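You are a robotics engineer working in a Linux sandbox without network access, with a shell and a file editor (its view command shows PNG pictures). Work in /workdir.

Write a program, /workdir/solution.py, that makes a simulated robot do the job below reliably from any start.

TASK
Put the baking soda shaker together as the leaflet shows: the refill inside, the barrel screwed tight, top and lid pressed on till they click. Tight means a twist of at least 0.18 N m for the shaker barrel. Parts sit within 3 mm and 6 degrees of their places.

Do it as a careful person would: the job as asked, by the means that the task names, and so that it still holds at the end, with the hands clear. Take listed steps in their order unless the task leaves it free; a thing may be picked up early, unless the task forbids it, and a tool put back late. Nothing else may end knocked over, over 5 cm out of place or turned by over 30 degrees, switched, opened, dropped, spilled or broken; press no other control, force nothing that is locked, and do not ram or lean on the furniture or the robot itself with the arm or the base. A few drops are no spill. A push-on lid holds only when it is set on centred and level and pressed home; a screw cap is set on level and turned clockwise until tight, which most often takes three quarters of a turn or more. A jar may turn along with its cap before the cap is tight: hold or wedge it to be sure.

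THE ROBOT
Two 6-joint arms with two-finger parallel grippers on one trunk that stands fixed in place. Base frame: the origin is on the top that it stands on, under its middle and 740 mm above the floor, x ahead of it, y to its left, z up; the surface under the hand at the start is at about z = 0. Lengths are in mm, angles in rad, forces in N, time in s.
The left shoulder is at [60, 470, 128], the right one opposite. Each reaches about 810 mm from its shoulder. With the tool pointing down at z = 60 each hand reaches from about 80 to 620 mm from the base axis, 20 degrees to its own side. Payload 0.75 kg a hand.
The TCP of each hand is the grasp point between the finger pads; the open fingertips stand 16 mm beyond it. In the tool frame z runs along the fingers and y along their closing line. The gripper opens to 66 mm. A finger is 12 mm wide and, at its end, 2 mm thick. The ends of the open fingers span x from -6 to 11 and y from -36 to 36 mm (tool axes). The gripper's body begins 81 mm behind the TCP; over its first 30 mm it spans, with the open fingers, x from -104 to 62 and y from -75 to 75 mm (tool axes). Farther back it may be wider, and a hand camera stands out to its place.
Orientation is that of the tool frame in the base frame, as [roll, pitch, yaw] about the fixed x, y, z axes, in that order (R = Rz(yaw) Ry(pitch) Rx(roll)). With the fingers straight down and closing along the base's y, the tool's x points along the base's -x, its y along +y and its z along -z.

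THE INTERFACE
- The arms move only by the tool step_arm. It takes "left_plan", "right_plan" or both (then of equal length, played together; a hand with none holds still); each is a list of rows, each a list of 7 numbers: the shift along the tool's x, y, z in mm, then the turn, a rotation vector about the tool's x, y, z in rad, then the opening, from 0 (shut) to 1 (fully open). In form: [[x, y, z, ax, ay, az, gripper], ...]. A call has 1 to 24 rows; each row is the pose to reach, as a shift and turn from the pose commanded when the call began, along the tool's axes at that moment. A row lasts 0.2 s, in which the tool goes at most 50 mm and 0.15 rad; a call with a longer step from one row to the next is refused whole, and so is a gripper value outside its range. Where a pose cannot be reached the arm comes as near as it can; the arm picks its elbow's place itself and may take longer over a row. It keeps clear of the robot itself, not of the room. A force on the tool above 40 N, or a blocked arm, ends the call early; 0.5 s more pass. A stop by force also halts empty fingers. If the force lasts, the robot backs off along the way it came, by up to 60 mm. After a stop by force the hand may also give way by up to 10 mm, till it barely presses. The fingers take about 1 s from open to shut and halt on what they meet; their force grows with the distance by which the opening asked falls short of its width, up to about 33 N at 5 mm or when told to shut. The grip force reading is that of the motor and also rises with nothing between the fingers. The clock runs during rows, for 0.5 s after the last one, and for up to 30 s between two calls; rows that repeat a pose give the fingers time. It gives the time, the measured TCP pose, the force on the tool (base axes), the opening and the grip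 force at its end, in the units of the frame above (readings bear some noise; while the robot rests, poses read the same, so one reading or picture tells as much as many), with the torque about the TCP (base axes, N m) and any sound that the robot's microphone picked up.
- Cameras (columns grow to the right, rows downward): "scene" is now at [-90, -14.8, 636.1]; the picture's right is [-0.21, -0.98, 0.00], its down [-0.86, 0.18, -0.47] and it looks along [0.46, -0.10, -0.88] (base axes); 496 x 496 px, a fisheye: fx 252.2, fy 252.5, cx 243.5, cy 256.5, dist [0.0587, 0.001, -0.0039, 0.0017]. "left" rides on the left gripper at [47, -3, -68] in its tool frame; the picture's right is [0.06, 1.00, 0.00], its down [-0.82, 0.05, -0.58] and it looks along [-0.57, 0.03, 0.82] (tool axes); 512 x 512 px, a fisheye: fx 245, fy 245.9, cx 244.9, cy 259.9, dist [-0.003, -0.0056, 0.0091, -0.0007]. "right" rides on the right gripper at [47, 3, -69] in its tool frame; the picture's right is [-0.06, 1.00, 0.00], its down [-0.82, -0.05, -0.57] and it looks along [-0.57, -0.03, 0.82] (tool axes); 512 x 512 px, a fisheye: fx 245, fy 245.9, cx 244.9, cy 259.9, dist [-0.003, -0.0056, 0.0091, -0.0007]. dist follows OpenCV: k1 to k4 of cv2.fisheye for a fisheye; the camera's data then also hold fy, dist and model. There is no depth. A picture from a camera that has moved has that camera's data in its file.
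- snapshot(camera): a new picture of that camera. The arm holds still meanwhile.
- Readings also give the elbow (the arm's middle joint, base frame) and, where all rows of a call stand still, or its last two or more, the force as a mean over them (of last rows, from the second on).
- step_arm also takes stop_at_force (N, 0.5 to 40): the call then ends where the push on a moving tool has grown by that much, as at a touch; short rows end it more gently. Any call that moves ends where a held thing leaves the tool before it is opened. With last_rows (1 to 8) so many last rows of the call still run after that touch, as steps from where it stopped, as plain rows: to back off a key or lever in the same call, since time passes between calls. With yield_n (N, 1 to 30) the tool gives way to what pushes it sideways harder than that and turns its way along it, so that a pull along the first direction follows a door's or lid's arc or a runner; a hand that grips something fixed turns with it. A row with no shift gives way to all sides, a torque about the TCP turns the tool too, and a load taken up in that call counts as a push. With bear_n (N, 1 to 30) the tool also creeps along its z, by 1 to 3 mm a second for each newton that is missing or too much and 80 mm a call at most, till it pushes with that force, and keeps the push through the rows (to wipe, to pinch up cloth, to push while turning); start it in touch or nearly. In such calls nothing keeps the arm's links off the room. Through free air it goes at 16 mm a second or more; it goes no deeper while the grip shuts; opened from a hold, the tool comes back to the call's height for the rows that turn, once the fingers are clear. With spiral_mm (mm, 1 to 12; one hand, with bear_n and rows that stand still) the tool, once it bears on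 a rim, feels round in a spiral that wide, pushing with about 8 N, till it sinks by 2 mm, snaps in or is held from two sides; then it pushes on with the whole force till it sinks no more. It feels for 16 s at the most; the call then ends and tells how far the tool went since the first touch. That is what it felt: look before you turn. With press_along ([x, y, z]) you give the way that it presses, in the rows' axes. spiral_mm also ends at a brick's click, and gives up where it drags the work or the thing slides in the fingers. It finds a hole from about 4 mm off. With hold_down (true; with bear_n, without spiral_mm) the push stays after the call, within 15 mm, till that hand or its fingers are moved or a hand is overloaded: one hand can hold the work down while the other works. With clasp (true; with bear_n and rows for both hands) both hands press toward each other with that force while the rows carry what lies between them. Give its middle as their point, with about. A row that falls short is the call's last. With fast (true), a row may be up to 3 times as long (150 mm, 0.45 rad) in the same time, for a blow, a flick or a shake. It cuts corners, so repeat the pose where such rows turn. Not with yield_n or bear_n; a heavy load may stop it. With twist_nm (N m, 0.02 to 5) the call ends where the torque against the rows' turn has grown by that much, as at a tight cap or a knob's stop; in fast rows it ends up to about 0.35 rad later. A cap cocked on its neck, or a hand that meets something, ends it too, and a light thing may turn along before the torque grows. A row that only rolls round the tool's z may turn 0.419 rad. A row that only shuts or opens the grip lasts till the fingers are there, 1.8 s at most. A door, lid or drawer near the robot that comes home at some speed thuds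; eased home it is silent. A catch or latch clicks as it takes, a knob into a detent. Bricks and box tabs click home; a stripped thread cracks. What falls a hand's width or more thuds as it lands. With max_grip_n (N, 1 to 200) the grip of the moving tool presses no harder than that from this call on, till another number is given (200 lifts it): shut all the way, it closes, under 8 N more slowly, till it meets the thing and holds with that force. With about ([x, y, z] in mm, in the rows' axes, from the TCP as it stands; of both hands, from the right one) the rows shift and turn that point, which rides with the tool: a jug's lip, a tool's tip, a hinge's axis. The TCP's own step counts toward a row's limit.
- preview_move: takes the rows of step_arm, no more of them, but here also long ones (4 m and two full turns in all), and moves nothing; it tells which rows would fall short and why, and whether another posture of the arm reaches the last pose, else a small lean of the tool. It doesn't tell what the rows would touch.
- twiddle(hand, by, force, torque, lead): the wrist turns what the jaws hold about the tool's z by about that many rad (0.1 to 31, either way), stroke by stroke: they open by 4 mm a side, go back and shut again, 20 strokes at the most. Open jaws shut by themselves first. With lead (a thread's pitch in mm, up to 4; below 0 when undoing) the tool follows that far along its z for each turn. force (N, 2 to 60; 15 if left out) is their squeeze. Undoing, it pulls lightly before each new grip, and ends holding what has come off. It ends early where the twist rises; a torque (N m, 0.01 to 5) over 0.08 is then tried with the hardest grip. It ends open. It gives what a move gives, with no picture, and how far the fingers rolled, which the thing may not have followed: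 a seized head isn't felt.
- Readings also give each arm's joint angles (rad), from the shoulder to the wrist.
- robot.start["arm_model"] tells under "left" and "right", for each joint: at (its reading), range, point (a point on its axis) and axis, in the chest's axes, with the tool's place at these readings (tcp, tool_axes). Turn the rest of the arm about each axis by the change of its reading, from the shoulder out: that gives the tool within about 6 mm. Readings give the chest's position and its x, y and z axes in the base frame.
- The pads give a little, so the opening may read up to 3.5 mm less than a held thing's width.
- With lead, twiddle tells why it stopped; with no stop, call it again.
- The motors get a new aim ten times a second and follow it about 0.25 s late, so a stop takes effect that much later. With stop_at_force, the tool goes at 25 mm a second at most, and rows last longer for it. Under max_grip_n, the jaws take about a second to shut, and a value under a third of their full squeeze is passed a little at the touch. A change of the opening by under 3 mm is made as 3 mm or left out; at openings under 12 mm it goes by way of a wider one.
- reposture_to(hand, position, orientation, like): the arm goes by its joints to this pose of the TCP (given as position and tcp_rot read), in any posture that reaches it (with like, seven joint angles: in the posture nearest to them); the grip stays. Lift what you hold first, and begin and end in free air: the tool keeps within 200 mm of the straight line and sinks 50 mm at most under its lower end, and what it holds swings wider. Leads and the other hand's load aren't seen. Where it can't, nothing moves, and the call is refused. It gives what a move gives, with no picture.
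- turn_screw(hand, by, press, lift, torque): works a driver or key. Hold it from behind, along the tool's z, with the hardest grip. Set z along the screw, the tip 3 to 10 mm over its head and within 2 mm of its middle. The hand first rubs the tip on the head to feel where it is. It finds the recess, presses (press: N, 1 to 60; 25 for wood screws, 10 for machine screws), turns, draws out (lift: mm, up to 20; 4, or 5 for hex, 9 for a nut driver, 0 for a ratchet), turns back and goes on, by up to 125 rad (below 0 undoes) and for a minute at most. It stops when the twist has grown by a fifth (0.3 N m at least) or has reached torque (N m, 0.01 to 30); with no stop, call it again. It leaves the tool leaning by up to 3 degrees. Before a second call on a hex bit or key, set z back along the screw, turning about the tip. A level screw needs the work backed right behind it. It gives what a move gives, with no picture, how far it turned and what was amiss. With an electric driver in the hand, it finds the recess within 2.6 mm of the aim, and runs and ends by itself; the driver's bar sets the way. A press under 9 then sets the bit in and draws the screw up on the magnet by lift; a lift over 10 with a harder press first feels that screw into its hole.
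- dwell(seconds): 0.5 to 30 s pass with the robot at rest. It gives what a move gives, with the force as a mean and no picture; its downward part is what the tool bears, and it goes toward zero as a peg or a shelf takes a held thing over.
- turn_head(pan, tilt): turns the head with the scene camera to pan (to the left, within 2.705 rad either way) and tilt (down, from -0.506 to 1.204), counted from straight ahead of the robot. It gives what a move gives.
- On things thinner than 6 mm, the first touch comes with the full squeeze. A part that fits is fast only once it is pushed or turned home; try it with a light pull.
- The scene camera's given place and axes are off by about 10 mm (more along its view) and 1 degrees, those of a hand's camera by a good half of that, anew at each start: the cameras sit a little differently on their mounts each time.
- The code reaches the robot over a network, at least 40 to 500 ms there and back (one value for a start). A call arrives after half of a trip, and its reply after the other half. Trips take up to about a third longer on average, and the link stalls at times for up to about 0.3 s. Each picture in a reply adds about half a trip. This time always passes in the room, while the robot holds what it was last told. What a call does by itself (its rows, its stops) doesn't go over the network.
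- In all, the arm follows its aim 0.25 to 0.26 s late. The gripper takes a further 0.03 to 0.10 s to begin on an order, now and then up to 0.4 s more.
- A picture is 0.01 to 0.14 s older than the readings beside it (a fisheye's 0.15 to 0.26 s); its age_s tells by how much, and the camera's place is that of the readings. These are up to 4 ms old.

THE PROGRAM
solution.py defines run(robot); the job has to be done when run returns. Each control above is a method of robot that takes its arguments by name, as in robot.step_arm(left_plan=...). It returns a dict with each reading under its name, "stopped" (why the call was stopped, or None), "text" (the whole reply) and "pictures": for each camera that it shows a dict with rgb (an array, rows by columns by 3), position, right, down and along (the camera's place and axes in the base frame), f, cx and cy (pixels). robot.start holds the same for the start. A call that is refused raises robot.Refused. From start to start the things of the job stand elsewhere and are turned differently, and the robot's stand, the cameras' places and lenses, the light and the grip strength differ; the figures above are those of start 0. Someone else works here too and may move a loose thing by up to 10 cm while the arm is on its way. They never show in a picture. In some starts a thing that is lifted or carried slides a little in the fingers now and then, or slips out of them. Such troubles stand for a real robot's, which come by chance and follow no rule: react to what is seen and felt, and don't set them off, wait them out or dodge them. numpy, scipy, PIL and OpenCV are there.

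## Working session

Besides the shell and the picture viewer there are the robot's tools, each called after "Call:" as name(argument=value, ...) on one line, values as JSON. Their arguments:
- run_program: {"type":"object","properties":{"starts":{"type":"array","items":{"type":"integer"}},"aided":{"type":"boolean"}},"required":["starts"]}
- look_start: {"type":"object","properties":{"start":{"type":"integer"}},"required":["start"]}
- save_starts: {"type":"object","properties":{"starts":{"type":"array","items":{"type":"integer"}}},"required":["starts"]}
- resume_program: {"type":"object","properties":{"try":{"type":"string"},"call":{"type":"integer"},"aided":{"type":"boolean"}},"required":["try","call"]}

Start 0 reads:
time_s: 0.0
left_position: [318.3, 481.5, 257.9]
left_tcp_rot: [3.142, -0.014, -3.142]
left_ft_force: [-0.1, 0.3, 1.3]
left_ft_torque: [0.0, 0.0, 0.02]
left_width: 66.0
left_grip_force: 0.1
left_joint angles: [-0.045, -0.319, 0.0, 1.801, 0.0, 1.674, -0.045]
left_elbow: [22.7, 467.9, 432.1]
right_position: [395.4, -471.0, 203.2]
right_tcp_rot: [-3.14, -0.014, 3.142]
right_ft_force: [0.3, -0.4, 0.9]
right_ft_torque: [-0.01, 0.01, -0.01]
right_width: 66.0
right_grip_force: 0.0
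right_joint angles: [-0.002, -0.066, 0.0, 1.731, -0.002, 1.492, -0.003]
right_elbow: [99.8, -470.1, 430.9]
chest position: [-0.0, 0.0, 128.0]
chest axes: [[1.0, 0.0, 0.0], [0.0, 1.0, 0.0], [0.0, 0.0, 1.0]]
head pan, tilt: [-0.208, 1.08]
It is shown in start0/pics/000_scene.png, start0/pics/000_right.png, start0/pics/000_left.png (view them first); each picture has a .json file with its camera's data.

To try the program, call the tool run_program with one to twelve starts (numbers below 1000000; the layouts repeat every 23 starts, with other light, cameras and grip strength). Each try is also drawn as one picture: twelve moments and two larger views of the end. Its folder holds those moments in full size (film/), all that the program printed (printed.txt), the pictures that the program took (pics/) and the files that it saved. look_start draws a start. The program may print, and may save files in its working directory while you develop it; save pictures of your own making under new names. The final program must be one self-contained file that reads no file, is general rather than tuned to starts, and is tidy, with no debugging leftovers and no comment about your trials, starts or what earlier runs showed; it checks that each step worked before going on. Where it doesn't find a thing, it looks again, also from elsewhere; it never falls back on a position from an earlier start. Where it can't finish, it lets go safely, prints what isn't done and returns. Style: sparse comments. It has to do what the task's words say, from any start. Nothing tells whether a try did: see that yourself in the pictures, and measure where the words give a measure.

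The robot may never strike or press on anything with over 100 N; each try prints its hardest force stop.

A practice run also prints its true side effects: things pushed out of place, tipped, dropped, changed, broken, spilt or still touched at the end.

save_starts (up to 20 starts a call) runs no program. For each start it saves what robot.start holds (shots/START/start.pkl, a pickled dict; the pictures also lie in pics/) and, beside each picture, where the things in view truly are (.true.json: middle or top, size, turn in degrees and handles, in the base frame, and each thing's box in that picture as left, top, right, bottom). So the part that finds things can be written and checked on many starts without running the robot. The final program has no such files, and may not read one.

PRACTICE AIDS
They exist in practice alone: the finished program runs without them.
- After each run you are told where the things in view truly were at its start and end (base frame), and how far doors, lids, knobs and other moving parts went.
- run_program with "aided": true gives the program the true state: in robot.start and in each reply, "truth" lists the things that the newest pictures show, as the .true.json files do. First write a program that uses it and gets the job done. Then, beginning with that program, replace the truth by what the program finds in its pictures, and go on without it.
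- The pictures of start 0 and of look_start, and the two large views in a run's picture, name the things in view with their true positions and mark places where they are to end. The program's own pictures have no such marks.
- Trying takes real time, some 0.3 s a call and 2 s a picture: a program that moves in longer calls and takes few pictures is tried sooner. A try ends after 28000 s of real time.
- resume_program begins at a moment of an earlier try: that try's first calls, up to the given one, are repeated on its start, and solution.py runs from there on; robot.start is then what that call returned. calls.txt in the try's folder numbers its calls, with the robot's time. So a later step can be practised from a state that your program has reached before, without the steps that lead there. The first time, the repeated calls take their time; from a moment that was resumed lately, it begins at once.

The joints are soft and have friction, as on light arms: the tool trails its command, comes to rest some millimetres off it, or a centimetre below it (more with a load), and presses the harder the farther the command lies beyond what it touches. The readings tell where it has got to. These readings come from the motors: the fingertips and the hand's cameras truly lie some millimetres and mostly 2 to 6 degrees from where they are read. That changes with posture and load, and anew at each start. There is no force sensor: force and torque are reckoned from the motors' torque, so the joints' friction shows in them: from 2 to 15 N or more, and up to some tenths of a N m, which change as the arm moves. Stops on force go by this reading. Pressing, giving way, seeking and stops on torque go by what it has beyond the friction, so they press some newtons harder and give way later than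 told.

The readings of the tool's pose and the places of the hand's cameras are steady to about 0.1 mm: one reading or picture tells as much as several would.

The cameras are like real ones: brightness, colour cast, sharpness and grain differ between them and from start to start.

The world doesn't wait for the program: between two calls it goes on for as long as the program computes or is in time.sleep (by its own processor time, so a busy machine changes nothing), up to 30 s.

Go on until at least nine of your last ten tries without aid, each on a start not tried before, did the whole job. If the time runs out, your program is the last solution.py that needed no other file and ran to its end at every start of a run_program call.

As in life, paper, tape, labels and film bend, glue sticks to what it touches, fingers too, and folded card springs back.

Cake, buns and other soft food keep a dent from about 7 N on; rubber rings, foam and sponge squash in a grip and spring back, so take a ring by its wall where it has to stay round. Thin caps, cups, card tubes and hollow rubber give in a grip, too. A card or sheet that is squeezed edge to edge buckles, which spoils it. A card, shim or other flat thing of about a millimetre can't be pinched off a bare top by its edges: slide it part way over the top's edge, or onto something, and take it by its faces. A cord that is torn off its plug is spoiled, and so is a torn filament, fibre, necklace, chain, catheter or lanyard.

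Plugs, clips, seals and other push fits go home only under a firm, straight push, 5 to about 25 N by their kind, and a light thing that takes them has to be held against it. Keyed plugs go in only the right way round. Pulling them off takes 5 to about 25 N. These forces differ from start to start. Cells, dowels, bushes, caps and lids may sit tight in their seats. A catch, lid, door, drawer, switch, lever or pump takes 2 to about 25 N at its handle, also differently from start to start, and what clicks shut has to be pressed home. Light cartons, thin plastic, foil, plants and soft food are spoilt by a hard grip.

```bash
cd /workdir; ls -laR . | head -50; nproc; python3 -c "import numpy, scipy, cv2, PIL; print(numpy.__version__, scipy.__version__, cv2.__version__, PIL.__version__)"; python3 --version
```

```text
.:
total 16
drwxr-xr-x  4 agent agent 4096 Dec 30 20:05 .
drwxr-xr-x 22 root  root  4096 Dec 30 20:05 ..
drwxr-xr-x  2 agent agent 4096 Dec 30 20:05 pics
drwxr-xr-x  3 agent agent 4096 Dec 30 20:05 start0

./pics:
total 8
drwxr-xr-x 2 agent agent 4096 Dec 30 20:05 .
drwxr-xr-x 4 agent agent 4096 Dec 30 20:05 ..

./start0:
total 12
drwxr-xr-x 3 agent agent 4096 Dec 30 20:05 .
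drwxr-xr-x 4 agent agent 4096 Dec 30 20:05 ..
drwxr-xr-x 2 agent agent 4096 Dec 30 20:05 pics

./start0/pics:
total 892
drwxr-xr-x 2 agent agent   4096 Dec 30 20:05 .
drwxr-xr-x 3 agent agent   4096 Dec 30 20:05 ..
-rw-r--r-- 1 agent agent    271 Jan  1  1970 000_left.json
-rw-r--r-- 1 agent agent 279541 Jan  1  1970 000_left.png
-rw-r--r-- 1 agent agent    275 Jan  1  1970 000_right.json
-rw-r--r-- 1 agent agent 314632 Jan  1  1970 000_right.png
-rw-r--r-- 1 agent agent    268 Jan  1  1970 000_scene.json
-rw-r--r-- 1 agent agent 291037 Jan  1  1970 000_scene.png
2
2.3.5 1.16.1 4.12.0 12.3.0
Python 3.13.15
```

View /workdir/start0/pics/000_scene.png

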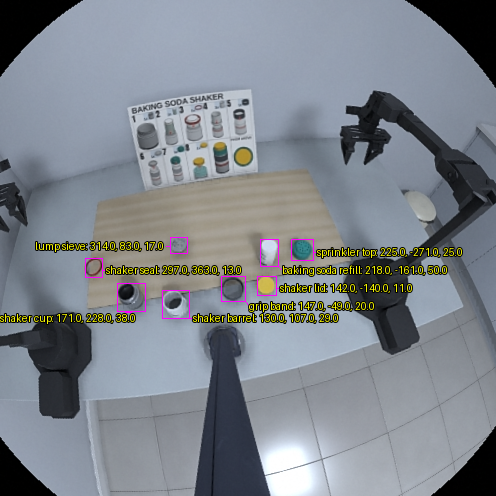

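View /workdir/start0/pics/000_right.png

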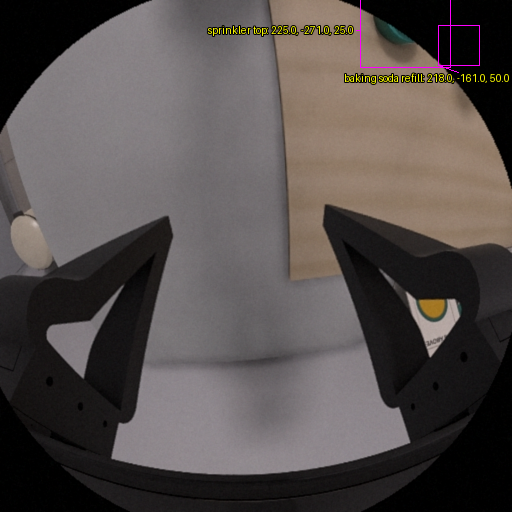

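View /workdir/start0/pics/000_left.png

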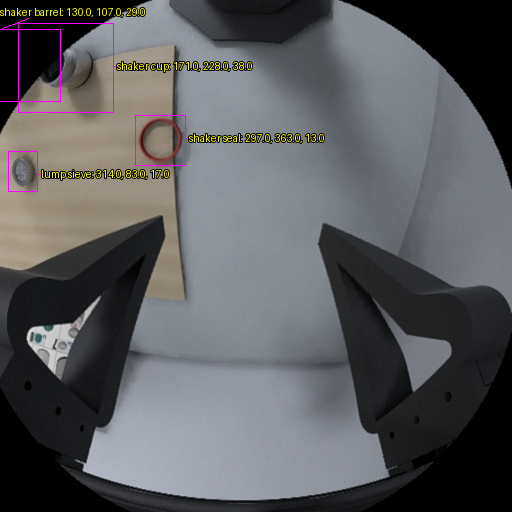

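```bash
cd /workdir; cat start0/pics/*.json; python3 -c "
from PIL import Image
im=Image.open('start0/pics/000_scene.png'); im.crop((115,80,275,200)).resize((1280,960),Image.LANCZOS).save('/tmp/leaf.png')"
```

```text
{"position": [271.5, 479.1, 326.9], "right": [-0.0615, 0.9981, 0.0011], "down": [0.8242, 0.0502, 0.5641], "along": [0.563, 0.0355, -0.8257], "f": 245.0, "cx": 244.9, "cy": 259.9, "fy": 245.9, "dist": [-0.003, -0.0056, 0.0091, -0.0007], "model": "fisheye", "age_s": 0.171}{"position": [349.2, -468.8, 272.9], "right": [0.0575, 0.9984, -0.0015], "down": [0.8249, -0.0465, 0.5634], "along": [0.5625, -0.0336, -0.8262], "f": 245.0, "cx": 244.9, "cy": 259.9, "fy": 245.9, "dist": [-0.003, -0.0056, 0.0091, -0.0007], "model": "fisheye", "age_s": 0.183}{"position": [-90.0, -14.8, 636.1], "right": [-0.2063, -0.9785, 0.0], "down": [-0.863, 0.182, -0.4713], "along": [0.4612, -0.0972, -0.882], "f": 252.2, "cx": 243.5, "cy": 256.5, "fy": 252.5, "dist": [0.0587, 0.001, -0.0039, 0.0017], "model": "fisheye", "age_s": 0.176}
```

View /tmp/leaf.png

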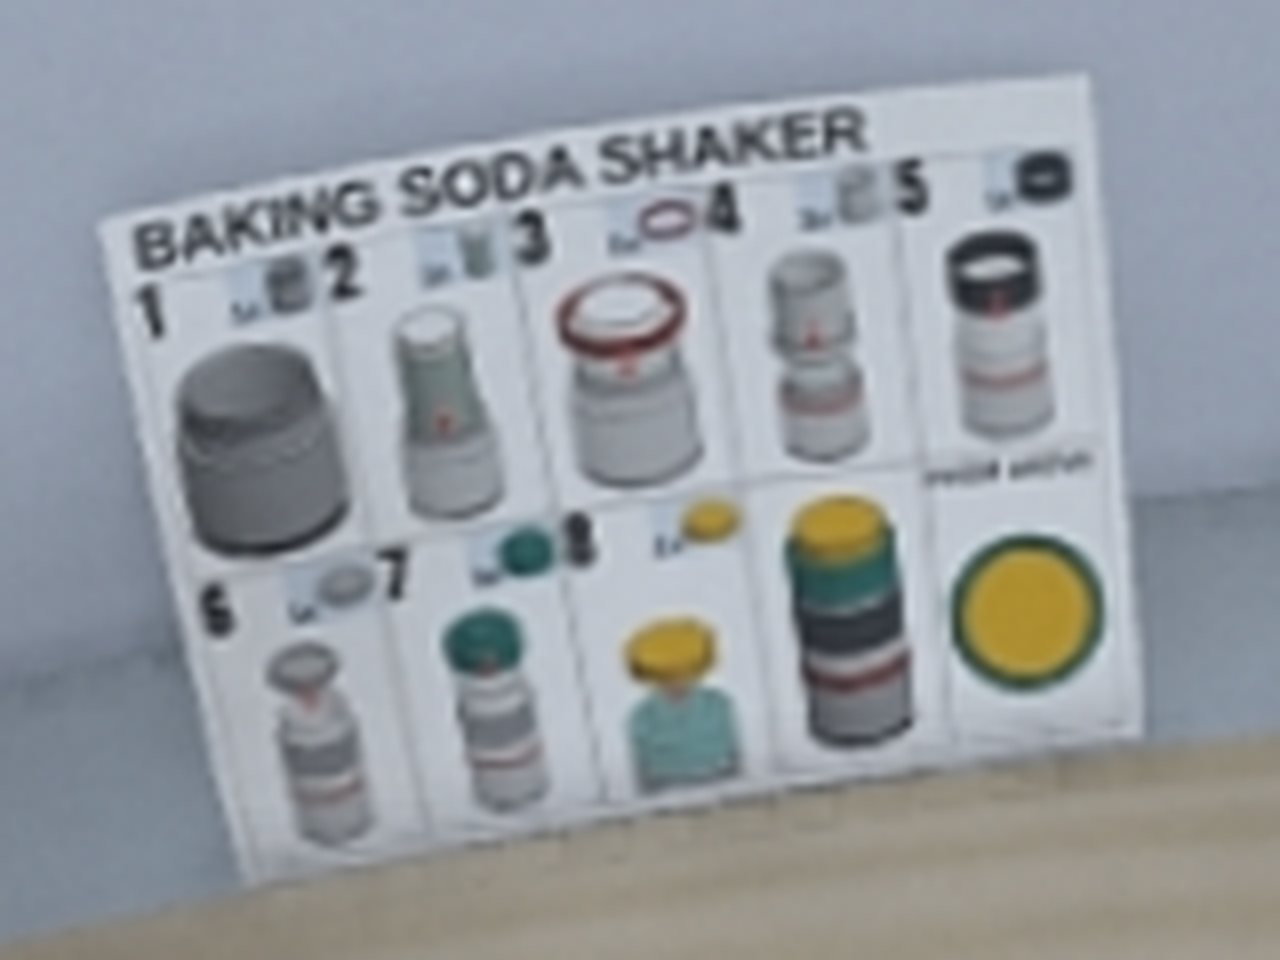

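Call:
save_starts(starts=[0,1,2,3,4,5,6,7,8,9,10,11])

```text
shots/0: start.pkl, pics/000_scene.true.json, pics/000_right.true.json, pics/000_left.true.json
shots/1: start.pkl, pics/000_scene.true.json, pics/000_right.true.json, pics/000_left.true.json
shots/2: start.pkl, pics/000_scene.true.json, pics/000_right.true.json, pics/000_left.true.json
shots/3: start.pkl, pics/000_scene.true.json, pics/000_right.true.json, pics/000_left.true.json
shots/4: start.pkl, pics/000_scene.true.json, pics/000_right.true.json, pics/000_left.true.json
shots/5: start.pkl, pics/000_scene.true.json, pics/000_right.true.json, pics/000_left.true.json
shots/6: start.pkl, pics/000_scene.true.json, pics/000_right.true.json, pics/000_left.true.json
shots/7: start.pkl, pics/000_scene.true.json, pics/000_right.true.json, pics/000_left.true.json
shots/8: start.pkl, pics/000_scene.true.json, pics/000_right.true.json, pics/000_left.true.json
shots/9: start.pkl, pics/000_scene.true.json, pics/000_right.true.json, pics/000_left.true.json
shots/10: start.pkl, pics/000_scene.true.json, pics/000_right.true.json, pics/000_left.true.json
shots/11: start.pkl, pics/000_scene.true.json, pics/000_right.true.json, pics/000_left.true.json
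```

```bash
cd /workdir; ls shots/0 shots/0/pics; cat shots/0/pics/000_scene.true.json; echo; python3 -c "
import pickle
d=pickle.load(open('shots/0/start.pkl','rb'))
for k,v in d.items():
    if k!='pictures': print(k, repr(v)[:3000])
    else:
        for c,p in v.items(): print(c, {kk:(vv if kk!='rgb' else vv.shape) for kk,vv in p.items()})
"
```

```text
shots/0:
pics
start.pkl

shots/0/pics:
000_left.json
000_left.png
000_left.true.json
000_right.json
000_right.png
000_right.true.json
000_scene.json
000_scene.png
000_scene.true.json
{"time_s": 0.0, "things": [{"name": "shaker cup", "centre": [171.0, 228.0, 38.0], "size": [59.0, 59.0, 58.0], "yaw": 101.0, "tilt": 0, "foot_top_z": [9.0, 67.0], "box": [117, 283, 145, 311]}, {"name": "baking soda refill", "centre": [218.0, -161.0, 50.0], "size": [43.0, 43.0, 82.0], "yaw": 105.0, "tilt": 0, "foot_top_z": [9.0, 91.0], "box": [260, 239, 278, 266]}, {"name": "shaker seal", "centre": [297.0, 363.0, 13.0], "size": [59.0, 59.0, 8.0], "yaw": 167.0, "tilt": 0, "foot_top_z": [9.0, 17.0], "box": [85, 258, 102, 277]}, {"name": "grip band", "centre": [147.0, -49.0, 20.0], "size": [60.0, 60.0, 28.0], "yaw": 49.0, "tilt": 12, "foot_top_z": [-2.0, 42.0], "box": [221, 276, 245, 301]}, {"name": "lump sieve", "centre": [314.0, 83.0, 17.0], "size": [53.0, 53.0, 15.0], "yaw": 38.0, "tilt": 0, "foot_top_z": [9.0, 24.0], "box": [170, 237, 187, 253]}, {"name": "shaker barrel", "centre": [130.0, 107.0, 29.0], "size": [59.0, 59.0, 58.0], "yaw": -39.0, "tilt": 0, "foot_top_z": [0.0, 58.0], "box": [162, 290, 189, 318]}, {"name": "sprinkler top", "centre": [225.0, -271.0, 25.0], "size": [60.0, 60.0, 31.0], "yaw": 156.0, "tilt": 0, "foot_top_z": [9.0, 40.0], "box": [291, 239, 313, 260]}, {"name": "shaker lid", "centre": [142.0, -140.0, 11.0], "size":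 [50.0, 50.0, 12.0], "yaw": -18.0, "tilt": 11, "foot_top_z": [-1.0, 23.0], "box": [257, 276, 276, 295]}]}
stopped None
text 'time_s: 0.0\nleft_position: [318.3, 481.5, 257.9]\nleft_tcp_rot: [3.142, -0.014, -3.142]\nleft_ft_force: [-0.1, 0.3, 1.3]\nleft_ft_torque: [0.0, 0.0, 0.02]\nleft_width: 66.0\nleft_grip_force: 0.1\nleft_joint angles: [-0.045, -0.319, 0.0, 1.801, 0.0, 1.674, -0.045]\nleft_elbow: [22.7, 467.9, 432.1]\nright_position: [395.4, -471.0, 203.2]\nright_tcp_rot: [-3.14, -0.014, 3.142]\nright_ft_force: [0.3, -0.4, 0.9]\nright_ft_torque: [-0.01, 0.01, -0.01]\nright_width: 66.0\nright_grip_force: 0.0\nright_joint angles: [-0.002, -0.066, 0.0, 1.731, -0.002, 1.492, -0.003]\nright_elbow: [99.8, -470.1, 430.9]\nchest position: [-0.0, 0.0, 128.0]\nchest axes: [[1.0, 0.0, 0.0], [0.0, 1.0, 0.0], [0.0, 0.0, 1.0]]\nhead pan, tilt: [-0.208, 1.08]'
time_s 0.0
left_position [318.3, 481.5, 257.9]
left_tcp_rot [3.142, -0.014, -3.142]
left_ft_force [-0.1, 0.3, 1.3]
left_ft_torque [0.0, 0.0, 0.02]
left_width 66.0
left_grip_force 0.1
left_joint angles [-0.045, -0.319, 0.0, 1.801, 0.0, 1.674, -0.045]
left_elbow [22.7, 467.9, 432.1]
right_position [395.4, -471.0, 203.2]
right_tcp_rot [-3.14, -0.014, 3.142]
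right_ft_force [0.3, -0.4, 0.9]
right_ft_torque [-0.01, 0.01, -0.01]
right_width 66.0
right_grip_force 0.0
right_joint angles [-0.002, -0.066, 0.0, 1.731, -0.002, 1.492, -0.003]
right_elbow [99.8, -470.1, 430.9]
chest position [-0.0, 0.0, 128.0]
chest axes [[1.0, 0.0, 0.0], [0.0, 1.0, 0.0], [0.0, 0.0, 1.0]]
head pan, tilt [-0.208, 1.08]
scene {'position': array([-90. , -14.8, 636.1]), 'right': array([-0.2063, -0.9785,  0.    ]), 'down': array([-0.863 ,  0.182 , -0.4713]), 'along': array([ 0.4612, -0.0972, -0.882 ]), 'f': 252.2, 'cx': 243.5, 'cy': 256.5, 'fy': 252.5, 'dist': array([ 0.0587,  0.001 , -0.0039,  0.0017]), 'model': 'fisheye', 'age_s': 0.176, 'rgb': (496, 496, 3)}
right {'position': array([ 349.2, -468.8,  272.9]), 'right': array([ 0.0575,  0.9984, -0.0015]), 'down': array([ 0.8249, -0.0465,  0.5634]), 'along': array([ 0.5625, -0.0336, -0.8262]), 'f': 245.0, 'cx': 244.9, 'cy': 259.9, 'fy': 245.9, 'dist': array([-0.003 , -0.0056,  0.0091, -0.0007]), 'model': 'fisheye', 'age_s': 0.183, 'rgb': (512, 512, 3)}
left {'position': array([271.5, 479.1, 326.9]), 'right': array([-0.0615,  0.9981,  0.0011]), 'down': array([0.8242, 0.0502, 0.5641]), 'along': array([ 0.563 ,  0.0355, -0.8257]), 'f': 245.0, 'cx': 244.9, 'cy': 259.9, 'fy': 245.9, 'dist': array([-0.003 , -0.0056,  0.0091, -0.0007]), 'model': 'fisheye', 'age_s': 0.171, 'rgb': (512, 512, 3)}
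arm_model {'left': {'at': [-0.04451, -0.3187, 0.0, 1.80188, 0.00017, 1.6729, -0.04538], 'range': [[-3.05433, 3.05433], [-1.81514, 1.22173], [0.0, 0.0], [0.03491, 3.10669], [-3.05433, 3.05433], [-1.8326, 2.19911], [-3.05433, 3.05433]], 'point': [[60.0, 470.0, -48.0], [60.0, 470.0, 0.0], [60.0, 470.0, 0.0], [22.6, 468.3, 303.6], [221.6, 477.2, 321.1], [321.1, 481.6, 329.8], [319.6, 481.6, 225.1]], 'axis': [[0.0, 0.0, -1.0], [-0.0446, 0.999, 0.0], [0.0, 0.0, 0.0], [-0.0446, 0.999, 0.0], [-0.9952, -0.0444, -0.0875], [-0.0445, 0.999, -0.0002], [0.0145, 0.0009, 0.9999]], 'slides': [False, False, False, False, False, False, False], 'tcp': [318.3, 481.5, 130.1], 'tool_axes': [[-0.9999, 0.0, 0.0137], [-0.0001, 1.0, -0.0009], [-0.0137, -0.0009, -0.9999]]}, 'right': {'at': [-0.00157, -0.06597, 0.0, 1.73119, -0.00192, 1.49173, -0.00297], 'range': [[-3.05433, 3.05433], [-1.81514, 1.22173], [0.0, 0.0], [0.03491, 3.10669], [-3.05433, 3.05433], [-1.8326, 2.19911], [-3.05433, 3.05433]], 'point': [[60.0, -470.0, -48.0], [60.0, -470.0, 0.0], [60.0, -470.0, 0.0], [99.6, -470.1, 303.3], [298.8, -470.4, 284.5], [398.3, -470.5, 275.0], [396.7, -470.7, 170.3]], 'axis': [[0.0, 0.0, 1.0], [0.0015, 1.0, 0.0], [0.0, 0.0, 0.0], [0.0015, 1.0, 0.0], [0.9955, -0.0015, -0.0943], [0.0013, 1.0, -0.002], [-0.0154, -0.002, -0.9999]], 'slides': [False, False, False, False, False, False, False], 'tcp': [395.3, -470.9, 75.3], 'tool_axes': [[-0.9999, -0.0008, 0.0146], [-0.0008, 1.0, -0.0019], [-0.0146, -0.002, -0.9999]]}}
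```

Call:
save_starts(starts=[12,13,14,15,16,17,18,19,20,21,22])

```text
shots/12: start.pkl, pics/000_scene.true.json, pics/000_right.true.json, pics/000_left.true.json
shots/13: start.pkl, pics/000_scene.true.json, pics/000_right.true.json, pics/000_left.true.json
shots/14: start.pkl, pics/000_scene.true.json, pics/000_right.true.json, pics/000_left.true.json
shots/15: start.pkl, pics/000_scene.true.json, pics/000_right.true.json, pics/000_left.true.json
shots/16: start.pkl, pics/000_scene.true.json, pics/000_right.true.json, pics/000_left.true.json
shots/17: start.pkl, pics/000_scene.true.json, pics/000_right.true.json, pics/000_left.true.json
shots/18: start.pkl, pics/000_scene.true.json, pics/000_right.true.json, pics/000_left.true.json
shots/19: start.pkl, pics/000_scene.true.json, pics/000_right.true.json, pics/000_left.true.json
shots/20: start.pkl, pics/000_scene.true.json, pics/000_right.true.json, pics/000_left.true.json
shots/21: start.pkl, pics/000_scene.true.json, pics/000_right.true.json, pics/000_left.true.json
shots/22: start.pkl, pics/000_scene.true.json, pics/000_right.true.json, pics/000_left.true.json
```

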